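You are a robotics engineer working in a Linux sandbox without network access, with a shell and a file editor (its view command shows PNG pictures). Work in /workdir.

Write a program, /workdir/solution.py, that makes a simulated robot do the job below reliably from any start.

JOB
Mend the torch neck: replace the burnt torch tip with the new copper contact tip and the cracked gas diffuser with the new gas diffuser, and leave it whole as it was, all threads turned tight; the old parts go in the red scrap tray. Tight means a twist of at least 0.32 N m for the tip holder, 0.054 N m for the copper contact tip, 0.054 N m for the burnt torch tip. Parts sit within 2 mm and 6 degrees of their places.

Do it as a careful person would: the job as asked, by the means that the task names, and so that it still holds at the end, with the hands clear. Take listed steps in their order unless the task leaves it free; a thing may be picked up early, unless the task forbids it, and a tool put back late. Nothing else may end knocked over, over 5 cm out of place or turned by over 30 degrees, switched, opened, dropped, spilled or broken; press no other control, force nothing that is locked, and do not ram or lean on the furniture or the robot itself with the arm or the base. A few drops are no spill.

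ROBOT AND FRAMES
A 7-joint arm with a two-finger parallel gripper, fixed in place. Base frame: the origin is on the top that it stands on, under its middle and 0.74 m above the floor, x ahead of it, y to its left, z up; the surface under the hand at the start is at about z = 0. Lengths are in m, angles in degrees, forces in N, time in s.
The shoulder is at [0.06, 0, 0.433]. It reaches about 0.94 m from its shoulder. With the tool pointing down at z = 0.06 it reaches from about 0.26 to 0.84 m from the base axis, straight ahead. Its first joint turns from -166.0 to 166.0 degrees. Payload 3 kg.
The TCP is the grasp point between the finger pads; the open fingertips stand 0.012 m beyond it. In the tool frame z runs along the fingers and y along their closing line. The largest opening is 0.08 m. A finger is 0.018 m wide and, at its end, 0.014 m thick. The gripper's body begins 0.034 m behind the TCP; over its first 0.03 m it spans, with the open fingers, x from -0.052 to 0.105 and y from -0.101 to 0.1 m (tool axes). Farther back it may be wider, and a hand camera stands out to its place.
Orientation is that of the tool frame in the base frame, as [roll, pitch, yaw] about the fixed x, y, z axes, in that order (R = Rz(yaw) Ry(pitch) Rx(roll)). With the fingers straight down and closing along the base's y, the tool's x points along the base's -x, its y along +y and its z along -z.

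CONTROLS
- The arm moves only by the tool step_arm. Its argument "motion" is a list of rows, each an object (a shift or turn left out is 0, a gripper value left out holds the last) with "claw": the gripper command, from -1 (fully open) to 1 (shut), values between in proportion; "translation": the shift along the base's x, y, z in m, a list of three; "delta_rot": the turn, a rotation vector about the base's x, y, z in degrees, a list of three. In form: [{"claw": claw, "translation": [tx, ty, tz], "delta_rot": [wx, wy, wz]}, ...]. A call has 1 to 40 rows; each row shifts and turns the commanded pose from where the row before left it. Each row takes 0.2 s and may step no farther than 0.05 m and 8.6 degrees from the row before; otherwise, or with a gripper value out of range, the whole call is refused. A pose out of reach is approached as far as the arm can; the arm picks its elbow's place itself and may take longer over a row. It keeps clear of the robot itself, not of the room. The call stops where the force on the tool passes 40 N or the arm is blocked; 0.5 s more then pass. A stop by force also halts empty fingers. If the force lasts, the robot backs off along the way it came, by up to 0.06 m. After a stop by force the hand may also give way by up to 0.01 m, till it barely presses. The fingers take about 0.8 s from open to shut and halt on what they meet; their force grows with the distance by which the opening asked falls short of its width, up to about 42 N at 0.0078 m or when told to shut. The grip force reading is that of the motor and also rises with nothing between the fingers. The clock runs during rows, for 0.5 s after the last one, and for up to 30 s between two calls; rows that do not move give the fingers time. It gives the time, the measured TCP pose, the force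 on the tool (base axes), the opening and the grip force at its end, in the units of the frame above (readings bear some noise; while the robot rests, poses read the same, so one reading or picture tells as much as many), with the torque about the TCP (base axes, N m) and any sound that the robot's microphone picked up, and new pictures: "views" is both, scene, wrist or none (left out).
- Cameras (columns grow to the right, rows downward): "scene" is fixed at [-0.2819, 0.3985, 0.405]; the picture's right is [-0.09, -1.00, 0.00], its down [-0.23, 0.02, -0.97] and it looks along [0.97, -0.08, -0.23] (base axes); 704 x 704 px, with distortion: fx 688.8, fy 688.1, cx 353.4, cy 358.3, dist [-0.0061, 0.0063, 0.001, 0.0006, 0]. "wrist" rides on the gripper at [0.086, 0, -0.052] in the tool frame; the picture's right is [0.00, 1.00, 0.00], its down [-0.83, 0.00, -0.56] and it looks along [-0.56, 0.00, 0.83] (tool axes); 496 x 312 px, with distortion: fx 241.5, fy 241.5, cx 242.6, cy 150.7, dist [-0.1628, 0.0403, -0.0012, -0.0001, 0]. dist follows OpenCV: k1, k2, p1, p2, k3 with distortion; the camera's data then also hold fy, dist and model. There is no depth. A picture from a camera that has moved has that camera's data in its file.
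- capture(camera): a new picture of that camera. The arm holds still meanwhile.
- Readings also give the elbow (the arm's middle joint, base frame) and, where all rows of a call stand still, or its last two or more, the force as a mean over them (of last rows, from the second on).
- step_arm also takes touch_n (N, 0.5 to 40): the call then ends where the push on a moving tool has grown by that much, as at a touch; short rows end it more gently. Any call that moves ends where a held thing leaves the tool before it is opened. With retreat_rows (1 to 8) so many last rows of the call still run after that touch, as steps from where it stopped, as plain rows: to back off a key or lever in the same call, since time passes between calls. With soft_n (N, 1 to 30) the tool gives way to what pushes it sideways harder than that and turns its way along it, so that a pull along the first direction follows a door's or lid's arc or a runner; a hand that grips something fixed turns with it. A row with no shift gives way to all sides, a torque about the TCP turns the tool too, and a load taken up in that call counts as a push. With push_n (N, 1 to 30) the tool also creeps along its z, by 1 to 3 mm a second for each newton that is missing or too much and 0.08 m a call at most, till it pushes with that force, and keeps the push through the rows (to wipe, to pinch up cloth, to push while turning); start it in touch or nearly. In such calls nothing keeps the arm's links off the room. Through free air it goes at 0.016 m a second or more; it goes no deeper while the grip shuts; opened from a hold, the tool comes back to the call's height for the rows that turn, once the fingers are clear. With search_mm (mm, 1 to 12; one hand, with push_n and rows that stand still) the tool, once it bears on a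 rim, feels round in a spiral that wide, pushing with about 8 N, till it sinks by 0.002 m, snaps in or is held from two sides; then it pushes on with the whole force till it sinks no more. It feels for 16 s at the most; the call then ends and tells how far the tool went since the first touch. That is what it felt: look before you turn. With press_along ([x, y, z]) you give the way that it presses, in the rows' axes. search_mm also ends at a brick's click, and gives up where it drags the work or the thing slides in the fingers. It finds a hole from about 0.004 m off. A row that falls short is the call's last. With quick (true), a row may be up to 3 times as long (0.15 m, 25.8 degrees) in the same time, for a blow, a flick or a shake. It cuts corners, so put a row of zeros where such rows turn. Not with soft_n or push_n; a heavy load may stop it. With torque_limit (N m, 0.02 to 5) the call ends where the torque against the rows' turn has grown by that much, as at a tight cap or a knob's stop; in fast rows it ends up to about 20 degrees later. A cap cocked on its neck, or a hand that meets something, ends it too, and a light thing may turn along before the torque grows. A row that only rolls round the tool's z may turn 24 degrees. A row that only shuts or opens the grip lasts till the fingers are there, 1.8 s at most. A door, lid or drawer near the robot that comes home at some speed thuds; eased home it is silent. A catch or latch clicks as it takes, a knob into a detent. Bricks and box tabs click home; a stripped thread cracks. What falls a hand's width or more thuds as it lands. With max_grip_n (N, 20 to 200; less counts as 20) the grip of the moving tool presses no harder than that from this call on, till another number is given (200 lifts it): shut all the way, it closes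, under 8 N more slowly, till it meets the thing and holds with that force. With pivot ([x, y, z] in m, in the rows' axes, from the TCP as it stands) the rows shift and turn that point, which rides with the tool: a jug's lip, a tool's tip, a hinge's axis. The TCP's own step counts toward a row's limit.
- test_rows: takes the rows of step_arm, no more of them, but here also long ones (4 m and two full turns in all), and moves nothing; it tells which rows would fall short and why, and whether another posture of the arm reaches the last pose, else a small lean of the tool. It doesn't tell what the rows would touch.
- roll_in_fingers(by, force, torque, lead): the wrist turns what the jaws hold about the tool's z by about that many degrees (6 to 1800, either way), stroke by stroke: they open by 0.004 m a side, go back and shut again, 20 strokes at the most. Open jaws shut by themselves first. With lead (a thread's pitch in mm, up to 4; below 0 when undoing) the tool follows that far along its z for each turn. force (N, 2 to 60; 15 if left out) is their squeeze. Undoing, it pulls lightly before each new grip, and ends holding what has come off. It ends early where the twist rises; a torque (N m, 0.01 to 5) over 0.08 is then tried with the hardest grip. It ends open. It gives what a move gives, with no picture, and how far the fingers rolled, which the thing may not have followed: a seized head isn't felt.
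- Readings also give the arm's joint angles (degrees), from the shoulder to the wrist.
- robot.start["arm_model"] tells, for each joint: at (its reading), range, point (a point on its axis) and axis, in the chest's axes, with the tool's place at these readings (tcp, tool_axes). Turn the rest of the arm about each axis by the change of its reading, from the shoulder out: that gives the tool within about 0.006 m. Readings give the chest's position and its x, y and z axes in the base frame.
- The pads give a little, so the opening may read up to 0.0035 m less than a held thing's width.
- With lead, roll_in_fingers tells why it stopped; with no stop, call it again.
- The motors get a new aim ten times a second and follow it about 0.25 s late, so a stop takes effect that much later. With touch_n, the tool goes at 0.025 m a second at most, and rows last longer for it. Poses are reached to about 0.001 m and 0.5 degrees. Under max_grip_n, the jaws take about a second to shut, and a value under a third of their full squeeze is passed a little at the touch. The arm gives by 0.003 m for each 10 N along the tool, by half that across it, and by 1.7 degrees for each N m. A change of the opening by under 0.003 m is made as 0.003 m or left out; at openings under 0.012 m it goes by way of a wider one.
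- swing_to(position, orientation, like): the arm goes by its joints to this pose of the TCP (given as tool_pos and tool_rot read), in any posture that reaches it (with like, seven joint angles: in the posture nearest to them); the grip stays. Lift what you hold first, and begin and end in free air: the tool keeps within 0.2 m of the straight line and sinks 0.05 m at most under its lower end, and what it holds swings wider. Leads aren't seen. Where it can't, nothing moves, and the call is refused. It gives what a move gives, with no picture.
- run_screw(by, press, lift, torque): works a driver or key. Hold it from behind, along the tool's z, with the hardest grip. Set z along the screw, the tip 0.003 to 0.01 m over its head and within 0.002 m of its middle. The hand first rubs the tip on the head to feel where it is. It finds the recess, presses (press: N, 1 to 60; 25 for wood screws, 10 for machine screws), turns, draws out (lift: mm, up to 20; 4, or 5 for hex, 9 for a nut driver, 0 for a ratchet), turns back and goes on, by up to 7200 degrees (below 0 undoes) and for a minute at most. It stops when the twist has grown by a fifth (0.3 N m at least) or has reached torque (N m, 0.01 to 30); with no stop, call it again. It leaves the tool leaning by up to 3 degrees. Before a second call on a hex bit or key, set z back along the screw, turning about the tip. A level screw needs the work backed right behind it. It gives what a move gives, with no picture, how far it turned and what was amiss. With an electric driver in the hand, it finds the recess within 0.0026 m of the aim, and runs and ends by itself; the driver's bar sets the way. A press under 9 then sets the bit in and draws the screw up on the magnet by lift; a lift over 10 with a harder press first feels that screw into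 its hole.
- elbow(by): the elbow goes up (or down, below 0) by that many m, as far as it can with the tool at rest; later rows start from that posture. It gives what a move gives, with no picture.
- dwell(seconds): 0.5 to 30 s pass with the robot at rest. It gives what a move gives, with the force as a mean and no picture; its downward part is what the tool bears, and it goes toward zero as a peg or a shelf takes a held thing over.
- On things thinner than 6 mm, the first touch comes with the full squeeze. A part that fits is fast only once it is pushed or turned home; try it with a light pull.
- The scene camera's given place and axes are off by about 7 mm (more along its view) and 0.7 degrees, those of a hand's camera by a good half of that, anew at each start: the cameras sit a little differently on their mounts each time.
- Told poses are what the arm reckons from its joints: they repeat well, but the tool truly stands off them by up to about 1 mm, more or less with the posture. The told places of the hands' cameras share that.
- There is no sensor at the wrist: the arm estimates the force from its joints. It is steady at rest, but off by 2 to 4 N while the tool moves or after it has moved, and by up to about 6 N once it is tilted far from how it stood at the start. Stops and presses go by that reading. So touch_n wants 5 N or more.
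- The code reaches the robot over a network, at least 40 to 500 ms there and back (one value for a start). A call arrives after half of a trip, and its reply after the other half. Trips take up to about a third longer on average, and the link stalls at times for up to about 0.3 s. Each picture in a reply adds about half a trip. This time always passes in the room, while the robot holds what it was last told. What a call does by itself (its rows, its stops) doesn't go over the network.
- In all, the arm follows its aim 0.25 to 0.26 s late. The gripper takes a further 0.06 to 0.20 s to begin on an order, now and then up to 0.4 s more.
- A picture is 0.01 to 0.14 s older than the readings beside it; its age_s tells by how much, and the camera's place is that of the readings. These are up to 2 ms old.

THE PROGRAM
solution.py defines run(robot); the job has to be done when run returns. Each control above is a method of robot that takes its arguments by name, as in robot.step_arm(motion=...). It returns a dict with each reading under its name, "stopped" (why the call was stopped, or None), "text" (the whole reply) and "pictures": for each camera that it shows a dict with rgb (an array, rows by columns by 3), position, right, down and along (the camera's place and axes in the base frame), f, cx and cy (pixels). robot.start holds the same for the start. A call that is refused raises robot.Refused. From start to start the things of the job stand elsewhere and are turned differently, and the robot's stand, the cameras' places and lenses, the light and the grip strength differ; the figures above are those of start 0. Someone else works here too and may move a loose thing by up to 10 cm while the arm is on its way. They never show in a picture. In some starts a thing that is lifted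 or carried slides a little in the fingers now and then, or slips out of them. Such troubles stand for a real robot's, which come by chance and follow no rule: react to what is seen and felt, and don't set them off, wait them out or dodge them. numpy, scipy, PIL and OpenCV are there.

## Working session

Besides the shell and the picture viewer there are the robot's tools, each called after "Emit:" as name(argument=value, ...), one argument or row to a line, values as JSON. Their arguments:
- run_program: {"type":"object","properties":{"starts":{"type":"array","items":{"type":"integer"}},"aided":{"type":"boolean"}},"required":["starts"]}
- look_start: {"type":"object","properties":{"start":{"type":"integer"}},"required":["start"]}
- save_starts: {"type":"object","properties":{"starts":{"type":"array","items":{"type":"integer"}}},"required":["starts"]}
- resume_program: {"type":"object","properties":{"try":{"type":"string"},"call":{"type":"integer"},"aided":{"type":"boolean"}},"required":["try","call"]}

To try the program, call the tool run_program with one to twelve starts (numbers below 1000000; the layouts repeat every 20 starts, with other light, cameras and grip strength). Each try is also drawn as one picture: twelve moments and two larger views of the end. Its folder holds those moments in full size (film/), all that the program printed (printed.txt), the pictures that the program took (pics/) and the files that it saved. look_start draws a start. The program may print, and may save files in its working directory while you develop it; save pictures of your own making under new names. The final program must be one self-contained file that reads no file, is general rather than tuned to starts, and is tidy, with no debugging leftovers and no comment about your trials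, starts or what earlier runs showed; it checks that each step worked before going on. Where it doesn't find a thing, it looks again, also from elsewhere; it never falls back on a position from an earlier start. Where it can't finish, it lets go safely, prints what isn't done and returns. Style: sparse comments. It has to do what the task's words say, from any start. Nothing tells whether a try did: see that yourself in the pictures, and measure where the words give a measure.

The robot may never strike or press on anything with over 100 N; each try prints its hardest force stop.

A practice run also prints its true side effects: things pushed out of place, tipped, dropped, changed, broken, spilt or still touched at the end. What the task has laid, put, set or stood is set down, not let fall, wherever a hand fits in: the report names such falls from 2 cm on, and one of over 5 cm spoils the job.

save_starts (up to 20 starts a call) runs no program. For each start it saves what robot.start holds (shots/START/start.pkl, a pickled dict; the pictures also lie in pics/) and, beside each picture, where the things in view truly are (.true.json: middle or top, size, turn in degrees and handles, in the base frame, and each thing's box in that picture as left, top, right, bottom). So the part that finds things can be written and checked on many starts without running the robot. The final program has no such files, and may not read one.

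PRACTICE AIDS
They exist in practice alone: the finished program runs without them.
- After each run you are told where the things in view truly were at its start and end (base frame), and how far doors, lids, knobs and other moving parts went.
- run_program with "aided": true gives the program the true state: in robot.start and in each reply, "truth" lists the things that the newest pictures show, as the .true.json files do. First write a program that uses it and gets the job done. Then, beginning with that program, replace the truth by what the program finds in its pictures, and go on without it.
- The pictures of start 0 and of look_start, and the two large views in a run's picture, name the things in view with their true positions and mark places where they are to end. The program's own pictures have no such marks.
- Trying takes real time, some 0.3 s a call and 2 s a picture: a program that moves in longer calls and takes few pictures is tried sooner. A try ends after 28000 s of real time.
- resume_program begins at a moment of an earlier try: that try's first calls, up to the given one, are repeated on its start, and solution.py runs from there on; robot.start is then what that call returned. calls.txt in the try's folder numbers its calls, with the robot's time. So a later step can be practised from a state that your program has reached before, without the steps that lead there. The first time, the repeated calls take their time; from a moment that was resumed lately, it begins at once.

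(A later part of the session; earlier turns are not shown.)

```bash
cd /workdir && cat src/b_arm.py src/c_see.py
```

```text
# ---------------------------------------------------------------- motion

class Arm:
    def __init__(self, robot):
        self.robot = robot
        self.model = Kinematics(robot.start)
        self.solids = {"bench": [BENCH], "pedestal": [PEDESTAL]}
        self.claw = -1.0
        self.load = np.zeros((0, 4))
        self.read(robot.start, 1.0)

    def read(self, reply, trust):
        """Takes a reply in; trust is how far the commanded pose is taken to be the measured one."""
        self.reply = reply
        self.place = np.array(reply["tool_pos"], float)
        self.axes = Rotation.from_euler("xyz", reply["tool_rot"], degrees=True).as_matrix()
        self.joints = np.array(reply["joint angles"], float)
        self.force = np.array(reply.get("mean force", reply["wrist_force"]), float)
        self.width = reply["width"]
        if trust == 1 or reply["stopped"]:
            self.aim, self.aim_axes = self.place, self.axes
        else:
            self.aim = self.aim + trust * (self.place - self.aim)
            self.aim_axes = turn(trust * turn_between(self.aim_axes, self.axes)) @ self.aim_axes
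        if self.holding and (self.width < 0.003 or "left the tool" in (reply["stopped"] or "")):
            self.load = np.zeros((0, 4))
            raise Dropped
        return reply

    @property
    def holding(self):
        return len(self.load) > 0

    def obstacles(self, ignore=()):
        return [solid for name, group in self.solids.items() if name not in ignore for solid in group]

    def send(self, places, axes, trust=0.4, **options):
        """Passes through the poses, a row for each; returns why it stopped, if it did."""
        for first in range(0, len(places), 40):
            rows = []
            for place, frame in zip(places[first:first + 40], axes[first:first + 40]):
                rows.append({"claw": self.claw, "translation": (place - self.aim).tolist(),
                             "delta_rot": turn_between(self.aim_axes, frame).tolist()})
                self.aim, self.aim_axes = place, frame
            if self.read(self.robot.step_arm(motion=rows, **options), trust)["stopped"]:
                return self.reply["stopped"]
        return None

    def stay(self, rows=3, **options):
        return self.send([self.aim] * rows, [self.aim_axes] * rows, trust=0, **options)

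    def line(self, place, axes=None, step=0.01, **options):
        swing = np.zeros(3) if axes is None else turn_between(self.aim_axes, axes)
        count = int(max(1, np.ceil(norm(place - self.aim) / step - 1e-6), np.ceil(norm(swing) / 6)))
        share = np.arange(1, count + 1)[:, None] / count
        return self.send(self.aim + share * (place - self.aim), turn(share * swing) @ self.aim_axes, **options)

    def move(self, place, axes=None, step=0.01):
        stopped = self.line(place, axes, step)
        if stopped or norm(self.place - place) > 0.005:
            raise Failed(f"the hand did not get where it was sent ({stopped or 'it fell short'})")

    def settle(self, place, axes, within=0.0004):
        for _ in range(5):
            if norm(self.place - place) < within and norm(turn_between(self.axes, axes)) < 0.7:
                break
            self.line(self.aim + 0.7 * (place - self.place),
                      turn(0.5 * turn_between(self.axes, axes)) @ self.aim_axes, trust=0)
        self.aim, self.aim_axes = self.place, self.axes

    def open_to(self, opening):
        self.load = np.zeros((0, 4))
        self.claw = float(np.clip(1 - opening / 0.04, -1, 1))
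        self.stay(2)

    def shut(self, force):
        self.claw = 1.0
        self.stay(4, max_grip_n=force)
        return self.width

    def gaps(self, places, axes, joints):
        balls = carried(np.vstack([HAND, finger_balls(self.width), self.load]), places, axes)
        return clearance(np.concatenate([balls, self.model.link_balls(joints)], 1), self.obstacles())

    def ease(self, places, axes):
        """For each pose, the room left in the joints (degrees) and the gap round the arm and the hand's body."""
        joints, room = self.model.posture(places, axes)
        balls = np.concatenate([carried(HAND, places, axes), self.model.link_balls(joints)], 1)
        return room, clearance(balls, self.obstacles())

    def paths(self, place, axes):
        """Ways to a pose, the low and short ones first."""
        begin, end = yaw_and_lean(self.aim_axes), yaw_and_lean(axes)
        spin = wrap(end[0] - begin[0])
        stride = 0.03 if self.holding else 0.04
        top = max(self.aim[2], place[2])
        middle = (self.aim + place) / 2
        aside = np.cross(UP, heading(bearing(place - self.aim)))
        bends = [0 * UP, 0.1 * aside, -0.1 * aside]
        for level, bend, way in itertools.product(
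                [None, top] + [z for z in (0.12, 0.18, 0.24, 0.32, 0.4) if z > top + 0.01],
                bends, (spin, spin - 360 * np.sign(spin))):
            end[0] = begin[0] + way
            if level is None:
                corners = [(self.aim, 0), (middle + bend, 0.5), (place, 1)]
            else:
                corners = [(self.aim, 0), (at_height(self.aim, level), 0), (at_height(middle + bend, level), 0.5),
                           (at_height(place, level), 1), (place, 1)]
            states = []
            for (p, u), (q, v) in zip(corners, corners[1:]):
                count = int(np.ceil(max(norm(q - p) / stride, (v - u) * (abs(way) + norm((end - begin)[1:])) / 8)))
                states += list(np.linspace([*p, *(begin + u * (end - begin))],
                                           [*q, *(begin + v * (end - begin))], count + 1)[1:])
            yield np.array(states or [[*place, *end]])

    def route(self, place, axes, then=()):
        """A clear way to the pose, after which the places in then are within reach too; or None."""
        paths = sorted(self.paths(place, axes), key=len)
        rows = len(paths[-1])
        states = np.array([np.vstack([p, np.tile(p[-1], (rows - len(p), 1))]) for p in paths])
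        joints, good = np.tile(self.joints, (len(paths), 1)), np.ones(len(paths), bool)
        least = min(2, self.model.room(self.joints) - 1)
        track = []
        for state in np.swapaxes(states, 0, 1):
            joints, room = self.model.solve(state[:, :3], from_yaw_and_lean(state[:, 3:]), joints, 3)
            good &= room > least
            track.append(joints)
            if not good.any():
                return None
        for later_place in then:
            joints, room = self.model.solve(later_place, axes, joints, 8)
            good &= room > 2
        here = self.gaps(self.aim[None], self.aim_axes[None], self.joints[None])[0]
        for i in np.flatnonzero(good):
            places, frames = paths[i][:, :3], from_yaw_and_lean(paths[i][:, 3:])
            way = np.array(track)[:len(places), i]
            gaps = self.gaps(places, frames, way)
            needed = np.minimum(0.016, np.minimum(here + 0.15 * norm(places - self.aim),
                                                  gaps[-1] + 0.15 * norm(places - place)) - 0.001)
            if gaps[-1] < 0.002 or (gaps < needed).any():
                continue
            halves = (places[1:] + places[:-1]) / 2
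            between = from_yaw_and_lean((paths[i][1:, 3:] + paths[i][:-1, 3:]) / 2) if len(halves) else None
            if between is None or (self.gaps(halves, between, (way[1:] + way[:-1]) / 2)
                                   >= np.minimum(needed[1:], needed[:-1])).all():
                return places, frames
        return None

    def go(self, place, axes, then=()):
        """Travels to the pose by a clear way; False if there is none."""
        way = self.route(place, axes, then)
        if way is None:
            return False
        stopped = self.send(*way)
        if stopped or norm(self.place - place) > 0.006:
            raise Failed(f"the arm was held up on its way ({stopped or 'it fell short'})")
        if abs(self.joints[2]) > 25 and self.axes[2, 2] < -0.7 and self.ease(place[None], axes[None])[0][0] > 3:
            self.read(self.robot.elbow(by=0.1), 1)
        return True


# ---------------------------------------------------------------- pictures

class View:
    """A picture with its camera; fix holds the mount's error as a turn and a shift."""

    def __init__(self, picture, fix=np.zeros(6), hand=None):
        self.scale = np.array([picture["f"], picture.get("fy", picture["f"])])
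        self.middle = np.array([picture["cx"], picture["cy"]])
        self.dist = np.array(picture.get("dist", np.zeros(5)), float)
        self.told_axes = Rotation.from_matrix(
            np.column_stack([picture["right"], picture["down"], picture["along"]])).as_matrix()
        self.told_place = np.array(picture["position"], float)
        self.hand = hand
        self.correct(fix)

        rgb = cv2.GaussianBlur(np.asarray(picture["rgb"], np.float32), (0, 0), 0.6) + 6
        ratios = np.log(rgb / rgb[..., 1:2])
        bench = (np.abs(ratios[..., 0] + 0.15) < 0.12) & (np.abs(ratios[..., 2] + 0.07) < 0.15) & (rgb[..., 1] > 55)
        tone = np.median(rgb[bench], 0) if bench.mean() > 0.03 else np.array([120, 132, 121])
        rgb = rgb / tone.astype(np.float32)
        self.shape = rgb.shape[:2]
        self.warm, self.blue = np.log(rgb[..., 0] / rgb[..., 1]), np.log(rgb[..., 2] / rgb[..., 1])
        self.light, self.red = rgb.mean(2), np.ascontiguousarray(rgb[..., 0])
        self.copper = 0.9 * rgb[..., 0] - 1.3 * rgb[..., 1] + 0.4 * rgb[..., 2]

    def correct(self, fix):
        self.axes = self.told_axes @ turn(fix[:3])
        self.place = self.told_place + self.told_axes @ fix[3:]

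    def flat(self, points):
        """Where points would show without distortion, in pixels from the middle."""
        local = (points - self.place) @ self.axes
        return local[..., :2] / np.maximum(local[..., 2:], 0.005) * self.scale[0]

    def pixels(self, points):
        x, y = np.moveaxis(self.flat(points) / self.scale[0], -1, 0)
        k1, k2, p1, p2, k3 = self.dist
        r = np.minimum(x * x + y * y, 3)
        gain = 1 + r * (k1 + r * (k2 + r * k3))
        return np.stack([x * gain + 2 * p1 * x * y + p2 * (r + 2 * x * x),
                         y * gain + 2 * p2 * x * y + p1 * (r + 2 * y * y)], -1) * self.scale + self.middle

    def straight(self, pixels):
        matrix = np.array([[self.scale[0], 0, self.middle[0]], [0, self.scale[1], self.middle[1]], [0, 0, 1]])
        return cv2.undistortPointsIter(np.array(pixels, float).reshape(-1, 1, 2), matrix, self.dist,
                                       None, None, (3, 30, 1e-6))[:, 0] * self.scale[0]

    def on_plane(self, flat, point, normal=UP):
        rays = np.column_stack([flat / self.scale[0], np.ones(len(flat))]) @ self.axes.T
        return self.place + rays * ((point - self.place) @ normal / (rays @ normal))[:, None]

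    def pixel_size(self, point):
        return norm(point - self.place) / self.scale[0]

    def sample(self, image, points, outside=np.nan):
        where = np.clip(self.pixels(points), -9, 9999).astype(np.float32)
        return cv2.remap(image.astype(np.float32), where.reshape(-1, where.shape[-2], 2), None, cv2.INTER_LINEAR,
                         borderMode=cv2.BORDER_CONSTANT, borderValue=outside).reshape(where.shape[:-1])

    def cover(self, groups, grow=0):
        """The pixels that the convex hulls of these groups of points take up."""
        mask = np.zeros(self.shape, np.uint8)
        for points in groups:
            if ((points - self.place) @ self.axes[:, 2]).min() > 0.005:
                hull = points[cv2.convexHull(self.flat(points).astype(np.float32), returnPoints=False)[:, 0]]
                rim = np.linspace(hull, np.roll(hull, -1, 0), 12, axis=1).reshape(-1, 3)
                cv2.fillPoly(mask, [np.round(np.clip(self.pixels(rim), -3000, 3000)).astype(np.int32)], 1)
        return widen(mask, grow)

    def fingers(self, grow=5):
        if self.hand is None:
            return np.zeros(self.shape, bool)
        place, axes, opening = self.hand
        points = finger_balls(opening)[:, :3]
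        halves = [points[(side * points[:, 1] >= 0) & zone] for side in (-1, 1)
                  for zone in (points[:, 2] > -0.01, points[:, 2] < -0.005)]
        halves += [np.vstack([h, h[h[:, 2] < -0.02] - [0, 0, 0.02]]) for h in halves[1::2]]
        return self.cover([place + h @ axes.T for h in halves], grow)

    def colour(self, name):
        warm, blue, light = self.warm, self.blue, self.light
        if name == "yellow":
            return (blue < -1.2) & (warm > 0.1) & (warm < 0.6)
        if name == "red":
            return (warm > 0.9) & (blue > -0.25)
        if name == "blue":
            return (warm < -0.15) & (blue > 0.35)
        if name == "copper":
            return ((warm > 0.38) | (self.copper > 0.3)) & (blue < -0.3 * warm) & (blue > -1.1)
        if name == "paper":
            return (warm > 0.05) & (warm < 0.26) & (blue > -0.22) & (light > 0.4)
        if name == "white":
            return (self.contrast("white") > 0.065) & (warm < 0.28) & (blue > -0.25) & (light > 0.25)
        if name == "dark":
            return (self.contrast("dark") > 0.42) & (warm < 0.6) & (blue < 0.3)
        return (np.abs(warm) < 0.06) & (np.abs(blue) < 0.1) & (light > 0.45)

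    def contrast(self, name):
        if name == "copper":
            return self.copper / (self.light + 0.5)
        if name == "white":
            return cv2.GaussianBlur(self.warm, (0, 0), 1.0)
        around = cv2.morphologyEx(self.red, cv2.MORPH_CLOSE, cv2.getStructuringElement(cv2.MORPH_ELLIPSE, (75, 75)))
        return 1 - self.red / around


def widen(mask, by):
    return cv2.dilate(mask.astype(np.uint8), cv2.getStructuringElement(cv2.MORPH_ELLIPSE, (2 * by + 1,) * 2)) > 0


def blobs(mask, least, join=1):
    """The connected patches of a mask, largest first."""
    joined = ~widen(~widen(mask, join), join)
    count, labels, stats, _ = cv2.connectedComponentsWithStats(joined.astype(np.uint8))
    order = sorted(range(1, count), key=lambda i: -stats[i, cv2.CC_STAT_AREA])
    return [labels == i for i in order[:40] if stats[i, cv2.CC_STAT_AREA] >= least]


def outline(view, mask, contrast, hidden):
    """The rim of a mask's largest patch, placed finer than a pixel where contrast falls by half."""
    rims, _ = cv2.findContours(mask.astype(np.uint8), cv2.RETR_EXTERNAL, cv2.CHAIN_APPROX_NONE)
    rim = max(rims, key=cv2.contourArea, default=np.zeros((0, 1, 2), int))[:, 0]
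    if len(rim) < 24:
        return None
    along = np.roll(rim, 2, 0) - np.roll(rim, -2, 0)
    outward = np.column_stack([along[:, 1], -along[:, 0]]) / np.maximum(norm(along), 1)[:, None]
    steps, step = np.linspace(-1.5, 3, 26, retstep=True)
    where = (rim[:, None] + outward[:, None] * steps[:, None]).astype(np.float32)
    profiles = cv2.remap(contrast.astype(np.float32), where, None, cv2.INTER_LINEAR)
    share = (profiles - profiles[:, -1:]) / (profiles[:, :1] - profiles[:, -1:] + 1e-6)
    edge = rim + outward * (steps[0] + step * (np.clip(2 * share - 0.5, 0, 1).sum(1) - 0.5))[:, None]
    shown = ~cv2.remap(hidden.astype(np.uint8), where, None, cv2.INTER_NEAREST, borderValue=1).any(1)
    edge = edge[shown & (profiles[:, 0] > profiles[:, -1])]
    return view.straight(edge[::max(1, len(edge) // 120)]) if len(edge) >= 20 else None


def outside_by(points, shape):
    """How far picture points lie outside the convex hull of shape."""
    hull = shape[cv2.convexHull(shape.astype(np.float32), returnPoints=False)[:, 0]]
    edges = np.roll(hull, -1, 0) - hull
    normals = np.column_stack([edges[:, 1], -edges[:, 0]]) / (norm(edges)[:, None] + 1e-9)
    return (points @ normals.T - (hull * normals).sum(1)).max(1)


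def fit_outline(pieces_of, guess, spread, seen):
    """Moves a body of convex pieces till it shows the rims seen; gives its values and the misfit in pixels."""
    guess, spread = np.array(guess, float), np.array(spread, float)

    def misses(x):
        pieces = pieces_of(guess + x[:-1] * spread)
        return np.concatenate([np.min([outside_by(rim, view.flat(p)) for p in pieces], 0) - 0.5 * x[-1]
                               for view, rim in seen])

    x = np.zeros(len(guess) + 1)
    for loss in ("soft_l1", "cauchy"):
        x = least_squares(lambda x: np.concatenate([2 * misses(x), 0.5 * x]), x, loss=loss, max_nfev=20).x
    return guess + x[:-1] * spread, float(np.sqrt(np.mean(np.minimum(misses(x) ** 2, 1.5 ** 2))))


def rectangle(half_x, half_y, z=0.0, count=6):
    corners = np.array([(-1, -1), (1, -1), (1, 1), (-1, 1)]) * [half_x, half_y]
    rim = np.linspace(corners, np.roll(corners, -1, 0), 2 * count + 1)[1::2].reshape(-1, 2)
    return np.column_stack([rim, np.full(len(rim), z)])


def match(maps, inside, outside, poses, steps, rounds=4):
    """The pose (x, y, yaw) that lays the inside points on high and the outside points on low parts of the maps."""
    points = np.vstack([inside, outside])
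    weights = np.concatenate([np.full(len(inside), 1 / len(inside)), np.full(len(outside), -1 / len(outside))])

    def scores(some):
        placed = points @ np.swapaxes(turn(some[:, 2:] * UP), 1, 2) + (some * [1, 1, 0])[:, None]
        return sum(view.sample(image, placed, 0) for view, image in maps) @ weights / len(maps)

    for level in range(rounds + 1):
        if level:
            poses = np.unique((poses[:, None] + grid(*[(-1, 0, 1)] * 3) * steps / 2 ** level).reshape(-1, 3), axis=0)
        found = np.concatenate([scores(poses[i:i + 4000]) for i in range(0, len(poses), 4000)])
        poses = poses[np.argsort(-found)[:12]]
    return poses[0], found.max()


def find_ring(view, guess, inner, outer, within, normal=UP):
    """The middle of the brightest ring with a dark bore on the plane through guess, and its contrast."""
    step = max(inner / 8, within / 250)
    frame = axes_along(normal)[:, :2]
    half, size = int((within + outer) / step) + 2, int(outer / step) + 1
    offsets = np.moveaxis(np.mgrid[-half:half + 1, -half:half + 1], 0, -1) * step
    patch = view.sample(view.red, guess + offsets @ frame.T, 0)
    radii = norm(offsets[half - size:half + size + 1, half - size:half + size + 1])
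    angles = bearing(offsets[half - size:half + size + 1, half - size:half + size + 1]) % 360 // 60
    ring = (radii > inner + 0.2 * (outer - inner)) & (radii < outer - 0.2 * (outer - inner))
    mean = lambda zone: cv2.filter2D(patch, -1, zone.astype(np.float32) / zone.sum())
    rim, bore = np.min([mean(ring & (angles == k)) for k in range(6)], 0), mean(radii < 0.8 * inner)
    score = np.where(norm(offsets) < within, (rim - bore) / (rim + bore + 0.2), -1)
    best = np.unravel_index(score.argmax(), score.shape)
    return guess + frame @ offsets[best], score[best]


def trace_bore(view, centre, radius, normal=UP):
    """Picture points on the edge of a dark bore, or None where no round edge shows."""
    frame = axes_along(normal)[:, :2]
    ways = heading(np.arange(0, 360, 7.5))[:, :2]
    radii = np.linspace(0.6, 1.35, 46) * radius
    for _ in range(3):
        profiles = view.sample(view.red, centre + (ways @ frame.T)[:, None] * radii[:, None], 0)
        slope = np.gradient(cv2.GaussianBlur(profiles, (9, 1), 1.5), axis=1)
        weights = np.maximum(slope - 0.5 * slope.max(1, keepdims=True), 0) + 1e-9
        edge = ways * (weights @ radii / weights.sum(1))[:, None]
        circle = least_squares(lambda x: (norm(edge - x[:2] * radius) / radius - x[2]) / 0.02, [0, 0, 1], loss="cauchy")
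        kept = np.abs(circle.fun) * 0.02 * radius < max(0.05 * radius, 0.5 * view.pixel_size(centre))
        points = centre + edge[kept] @ frame.T
        centre = centre + frame @ circle.x[:2] * radius
    if kept.mean() < 0.7 or abs(circle.x[2] - 1) > 0.2:
        return None
    return view.flat(points)


def fit_bore(seen, guess, radius, normal=UP, rise=0.0):
    """A bore's middle and the misfit of its traced edges; rise is how unsure its place along the normal is."""
    frame = axes_along(normal)

    def misses(x):
        centre = guess + frame @ [x[0] / 1000, x[1] / 1000, x[2] * rise]
        return np.concatenate([(norm(view.on_plane(edge, centre, normal) - centre) - radius - x[3] / 1000)
                               / view.pixel_size(centre) for view, edge in seen] + [[0.3 * x[2], 0.3 * x[3]]])

    x = least_squares(misses, np.zeros(4), loss="soft_l1", f_scale=0.4).x
    return guess + frame @ [x[0] / 1000, x[1] / 1000, x[2] * rise], np.abs(misses(x)[:-2]).mean()


def fit_mount(seen, centre, radius):
    """The hand camera's error on its mount, and the place of a level bore that it saw from many sides."""
    spread = np.array([0.4, 0.4, 0.4, 0.004, 0.004, 0.004])

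    def misses(x):
        middle = centre + [x[6] / 1000, x[7] / 1000, 0]
        out = []
        for view, edge in seen:
            view.correct(x[:6] * spread)
            out.append((norm(view.on_plane(edge, middle) - middle) - radius - x[8] / 1000) / view.pixel_size(middle))
        return np.concatenate(out + [x[:6]])

    best = least_squares(misses, np.zeros(9), loss="soft_l1")
    misfit = np.abs(misses(best.x)[:-6]).mean()
    return best.x[:6] * spread, centre + [best.x[6] / 1000, best.x[7] / 1000, 0], misfit
```

```bash
cd /workdir && cat src/d_hand.py src/e_find.py
```

```text
# ---------------------------------------------------------------- parts and grasps

PLATE_TOP = 0.008
TIP_SHAPE = [[(-0.019, 0.0024), (-0.0175, 0.0035), (-0.011, 0.0035)],
             [(-0.0115, 0.0046), (-0.01, 0.0057), (0.0096, 0.0057), (0.0175, 0.003), (0.019, 0.0023)]]
DIFFUSER_SHAPE = [[(-0.0095, 0.0105), (0.0095, 0.0105)]]
NOZZLE_SHAPE = [[(-0.039, 0.0135), (0.015, 0.0135), (0.039, 0.0103)]]


class Part:
    """A round part. Its shape is convex pieces of (height, radius), as it stands on the torch; seat is the
    height of its middle there, and hold how far above the middle it is gripped."""

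    def __init__(self, name, colour, shape, seat, hold, bore=None):
        self.name, self.colour, self.shape, self.seat, self.hold, self.bore = name, colour, shape, seat, hold, bore
        self.half, self.radius = np.vstack(shape).max(0)
        self.centre, self.axis = None, UP
        self.symmetric = shape is DIFFUSER_SHAPE
        self.end_known = True

    @property
    def upright(self):
        return abs(self.axis[2]) > 0.9

    def solid(self):
        return Solid(self.centre, (self.radius, self.half), axes_along(self.axis))

    def pieces(self, centre, axis):
        ring = heading(np.arange(0, 360, 15))
        return [centre + np.vstack([radius * ring + height * UP for height, radius in piece]) @ axes_along(axis).T
                for piece in self.shape]

    def fit(self, seen, centre, axis, firm=False):
        """The centre and axis near these that match the rims seen, and the misfit; firm keeps height and slope."""
        across = axes_along(axis)[:, :2]
        spread = (0.005, 0.005, 0.0003, 0.1, 0.02) if firm else (0.01, 0.01, 0.01, 0.5, 0.3)
        x, misfit = fit_outline(lambda x: self.pieces(x[:3], unit(axis + across @ x[3:])), [*centre, 0, 0], spread, seen)
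        return x[:3], unit(axis + across @ x[3:]), misfit

    def skin(self):
        """Points all over the part."""
        rings = [np.linspace(a, b, 1 + int(np.ceil((b[0] - a[0]) / 0.005)))
                 for piece in self.shape for a, b in zip(piece, piece[1:])]
        points = [radius * heading(np.arange(0, 360, 45)) + height * UP for height, radius in np.vstack(rings)]
        return self.centre + np.vstack(points) @ axes_along(self.axis).T

    def grasp_poses(self):
        """Tool poses that close on the part, and how much each is to be avoided."""
        if self.upright:
            yaw, pitch, rise = grid(range(0, 360, 15), (0, -10, 10, -20, 20, 30), (0, 0.002, 0.004, 0.006)).T
            axes = np.array([tool_axes(*angles) for angles in zip(yaw, pitch)])
            return self.centre + np.outer(self.hold + rise, UP), axes, np.abs(pitch) / 10 + 400 * rise
        pitches, depths = (0, -10, 10, -20, 20, -30, 30, 40), (0.002, 0.005, 0.008, 0.0095)
        shifts = np.unique(max(self.half - 0.008, 0) * np.array([0, 0.3, -0.3, 0.65, -0.65, 1, -1]))
        askew, pitch, roll, shift, depth = np.vstack([
            grid((0, 180), pitches, (0, -4, 4, -8, 8), shifts, depths),
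            grid([a for a in range(0, 360, 10) if a % 180], pitches, [0], shifts[abs(shifts) < 0.008][::2], depths[2:])]).T
        axes = np.array([tool_axes(*angles) for angles in zip(bearing(self.axis) + askew, pitch, roll)])
        spots = np.column_stack([-pitch / 7000, 0 * pitch, depth])
        cost = np.abs(pitch) / 20 + np.abs(roll) / 3 + (shift / 0.006) ** 2 + (depth / 0.007) ** 4
        cost += np.interp(np.abs(wrap(2 * askew)) / 2, (0, 10, 60, 90), (0, 1, 5, 2))
        return self.centre + np.outer(shift, self.axis) - (axes @ spots[..., None])[..., 0], axes, cost


class Grasp:
    """A tool pose at a part, and so how the part lies in the hand."""

    def __init__(self, part, place, axes, opening):
        self.part, self.place, self.axes, self.opening = part, place, axes, opening
        self.offset, self.along = (part.centre - place) @ axes, part.axis @ axes
        self.square = abs(self.along[1]) < 0.1
        self.rise = max(0.025, part.skin()[:, 2].max() + 0.026 - place[2]) * UP

    def balls(self):
        part = self.part
        points = self.offset + (part.skin() - part.centre) @ axes_along(part.axis) @ axes_along(self.along).T
        return np.column_stack([points, np.zeros(len(points))])

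    def poses(self, centre, axis, spins):
        """The tool poses that bring the part to centre and along axis, then spun about the vertical."""
        was = self.axes @ self.along
        side = np.cross(was, axis)
        side = unit(side) if norm(side) > 1e-6 else self.axes[:, 1]
        swing = turn(side * np.degrees(np.arccos(np.clip(was @ axis, -1, 1))))
        axes = turn(np.outer(spins, UP)) @ swing @ self.axes
        return centre - axes @ self.offset, axes


def grasps(arm, part, within=()):
    """The clear grasps of a part, the best first; within names the things that it encloses."""
    places, axes, cost = part.grasp_poses()
    skin = part.skin()
    local = (skin - places[:, None]) @ axes
    widths = 2 * np.maximum(np.where(np.abs(local[..., 0]) < 0.014, np.abs(local[..., 1]), 0).max(1), part.radius)
    others = arm.obstacles(ignore=(part.name, "bench", *within))
    shut = clearance(fingers_at(places, axes, 2 * part.radius), others, 0.004)
    openings, squeeze = np.zeros(len(places)), np.full(len(places), np.inf)
    for margin in (0.007, 0.004, 0.0025):
        fingers = fingers_at(places, axes, widths + 2 * margin)
        some = np.flatnonzero((fingers[..., 2].min(1) > min(0, skin[:, 2].min()) + 0.0008) & (shut > 0.0008)
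                              & (widths + 2 * margin < 0.08) & (squeeze > 0.008 / margin))
        gaps = np.min([shut[some]] + [clearance(fingers[some] + [0, 0, rise, 0], others, 0.004) for rise in (0, 0.012)], 0)
        price = np.where(gaps > 0.0008, 0.008 / margin + 500 * (0.004 - gaps), np.inf)
        better = some[price < squeeze[some]]
        openings[better], squeeze[better] = widths[better] + 2 * margin, price[price < squeeze[some]]
    some = np.flatnonzero(squeeze < np.inf)
    if not len(some):
        return []
    room, gaps = arm.ease(places[some], axes[some])
    cost = (cost[some] + squeeze[some] + 12 / np.maximum(room, 1) + 0.015 / np.maximum(gaps, 0.001)
            + np.abs(wrap(bearing(axes[some, :, 0]) - bearing(arm.axes[:, 0]))) / 200)
    clear = (room > 3) & (gaps > 0.003)
    return [Grasp(part, places[i], axes[i], openings[i]) for i in some[clear][np.argsort(cost[clear])]]


def nudges(arm, part, length=0.04):
    """Strokes of the shut fingers (from, to, axes) that push a part toward open bench, the best first."""
    others = arm.obstacles(ignore=(part.name, "bench"))
    skin = part.skin()
    floor = PLATE_TOP if skin[:, 2].min() > 0.005 else 0.0
    ways = [way for way in heading(bearing(part.axis) + np.arange(0, 360, 22.5)) if all(
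        clearance(np.column_stack([skin + share * length * way + 0.003 * UP, 0 * skin[:, 0]]), others) > -0.001
        for share in (0.3, 0.6, 1))]
    trial = np.array([tool_axes(yaw, pitch) for yaw, pitch in grid(range(0, 360, 30), (0, 25))])
    finger_ends = grid(np.linspace(-0.009, 0.009, 7), np.linspace(-0.014, 0.014, 9), (0, 0.004, 0.008, 0.012))

    def openness(way):
        room, gaps = arm.ease(np.tile(at_height(part.centre + length * way, 0.02), (len(trial), 1)), trial)
        return np.clip(np.minimum(room / 500, gaps), -0.06, 0.02).mean()

    def strokes(way, values):
        axes, side = from_yaw_and_lean(values[:, :3]), np.cross(UP, way)
        ends = finger_ends @ np.swapaxes(axes, 1, 2)
        heights = floor + 0.0015 - ends[..., 2].min(1)
        above = ends[..., 2] + heights[:, None] - part.centre[2]
        lowest = np.take_along_axis(ends @ side, above.argmin(1)[:, None], 1)[:, 0]
        rear = skin[skin @ way < (skin @ way).min() + 0.012].mean(0)
        miss = np.hypot(ends @ side + (values[:, 3] - lowest)[:, None], above).min(1)
        front = np.where(above < part.radius + 0.002, ends @ way, -0.02).max(1)
        begins = (np.outer((skin @ way).min() - 0.003 - front, way) + np.outer(heights, UP)
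                  + np.outer(rear @ side + values[:, 3] - lowest, side))
        margins = [0.012 - 4 * miss]
        for shift in (0.015 * UP, 0 * UP, 0.5 * length * way, length * way):
            room, gaps = arm.ease(begins + shift, axes)
            fingers = clearance(fingers_at(begins + shift, axes, 0), others)
            margins += [np.maximum(room, -99) / 1000, gaps, 3 * fingers + 0.001]
        return begins, axes, np.min(margins, 0)

    random = np.random.default_rng(0)
    for way in sorted(ways, key=openness, reverse=True)[:8]:
        values = random.uniform((0, -45, -45, -0.012), (360, 45, 45, 0.012), (500, 4))
        for shrink in (1, 0.6, 0.35, 0.2):
            values = values[np.argsort(-strokes(way, values)[2])[:15]]
            values = np.vstack([values, np.repeat(values, 10, 0) + shrink * random.normal(0, (15, 7, 7, 0.003), (150, 4))])
        begins, axes, margins = strokes(way, values)
        for i in np.argsort(-margins)[[0, 4, 12]]:
            if margins[i] > 0.003:
                yield begins[i], begins[i] + length * way, axes[i]


# ---------------------------------------------------------------- the fixed things

def torch_guesses(view):
    """Places on the bench where the picture shows a copper nozzle over a yellow block, the likeliest first."""
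    places = grid(np.arange(-0.4, 0.9, 0.007), np.arange(-0.9, 0.9, 0.007), [0])
    places = places[(norm(places) > 0.3) & (norm(places) < 0.85)]
    around = heading(np.arange(0, 360, 60))

    def share(colour, radius, heights, where):
        points = np.vstack([radius * around + z * UP for z in heights])
        image = view.colour(colour) & ~view.fingers()
        return np.concatenate([view.sample(image, where[i:i + 9000, None] + points, 0).mean(1)
                               for i in range(0, len(where), 9000)] or [[]])

    score = share("yellow", 0.018, (0.016, 0.032), places)
    places, score = places[score > 0.2], score[score > 0.2]
    score = score * (share("copper", 0.009, (0.08, 0.1, 0.12, 0.13), places)
                     - share("copper", 0.035, (0.09, 0.13), places) - share("yellow", 0.009, (0.09, 0.11), places))
    guesses = []
    for i in np.argsort(-score):
        if score[i] > 0.15 and all(norm(places[i] - other) > 0.08 for other in guesses):
            guesses.append(places[i])
    return guesses[:3]


def signed(view, mask):
    return view, np.where(view.fingers(), 0, 2.0 * mask - 1)


def find_stand(views, torch):
    maps = [signed(view, ~view.colour("bench") | (view.light < 0.6)) for view in views]
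    inside = np.vstack([rectangle(0.06 - d, 0.04 - d, 0.006) for d in (0.002, 0.005)])
    outside = np.vstack([rectangle(0.06 + d, 0.04 + d, 0.004) for d in (0.002, 0.005)])
    pose, _ = match(maps, inside, outside, grid([torch[0]], [torch[1]], range(0, 180, 4)), np.array([0, 0, 4]))
    axes = turn(pose[2] * UP)
    return [Solid(at_height(torch, 0.004), (0.06, 0.04, 0.004), axes),
            Solid(at_height(torch, 0.02), (0.028, 0.019, 0.02), axes)]


def find_box(views, colour, half, torch):
    """A plainly coloured box of these half sizes near the torch, or None."""
    maps = [signed(view, view.colour(colour)) for view in views]
    inside = np.vstack([rectangle(half[0] - d, half[1] - d, half[2]) for d in (0.001, 0.004, 0.01)])
    outside = np.vstack([rectangle(half[0] + d, half[1] + d, half[2]) for d in (0.003, 0.006, 0.012)])
    places = torch * [1, 1, 0] + grid(*[np.arange(-0.36, 0.37, 0.012)] * 2, [0])
    coloured = sum(view.sample(image, places[None] + half[2] * UP, 0)[0] > 0 for view, image in maps) > 0
    if not coloured.any():
        return None
    poses = (places[coloured][:, None] + grid([0], [0], range(0, 180, 15))).reshape(-1, 3)
    pose, score = match(maps, inside, outside, poses, np.array([0.012, 0.012, 15]))
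    return Solid(at_height(pose, half[2]), half, turn(pose[2] * UP)) if score * len(maps) > 0.9 else None


def find_leaflet(views, torch):
    """The leaning leaflet with its prop, or None."""
    lean = turn([-28, 0, 0])
    face = lambda d: (rectangle(0.21 + d, 0.15 + d, 0, 5)[:, [0, 2, 1]] + 0.15 * UP) @ lean.T
    maps = [signed(view, cv2.medianBlur(view.colour("paper").astype(np.uint8), 3)) for view in views]
    poses = torch * [1, 1, 0] + grid(*[np.arange(-0.52, 0.53, 0.04)] * 2, range(0, 360, 12))
    poses = poses[((poses - torch)[:, :2] * heading(poses[:, 2] + 90)[:, :2]).sum(1) > 0]
    pose, score = match(maps, np.vstack([face(-0.005), face(-0.012), face(-0.04)]),
                        np.vstack([face(0.005), face(0.012), face(0.04)]), poses, np.array([0.04, 0.04, 12]), 5)
    axes = turn(pose[2] * UP)
    if score < 0.15:
        return None
    return Solid(at_height(pose, 0) + axes @ lean @ [0, 0.055, 0.15], (0.215, 0.06, 0.155), axes @ lean)
```

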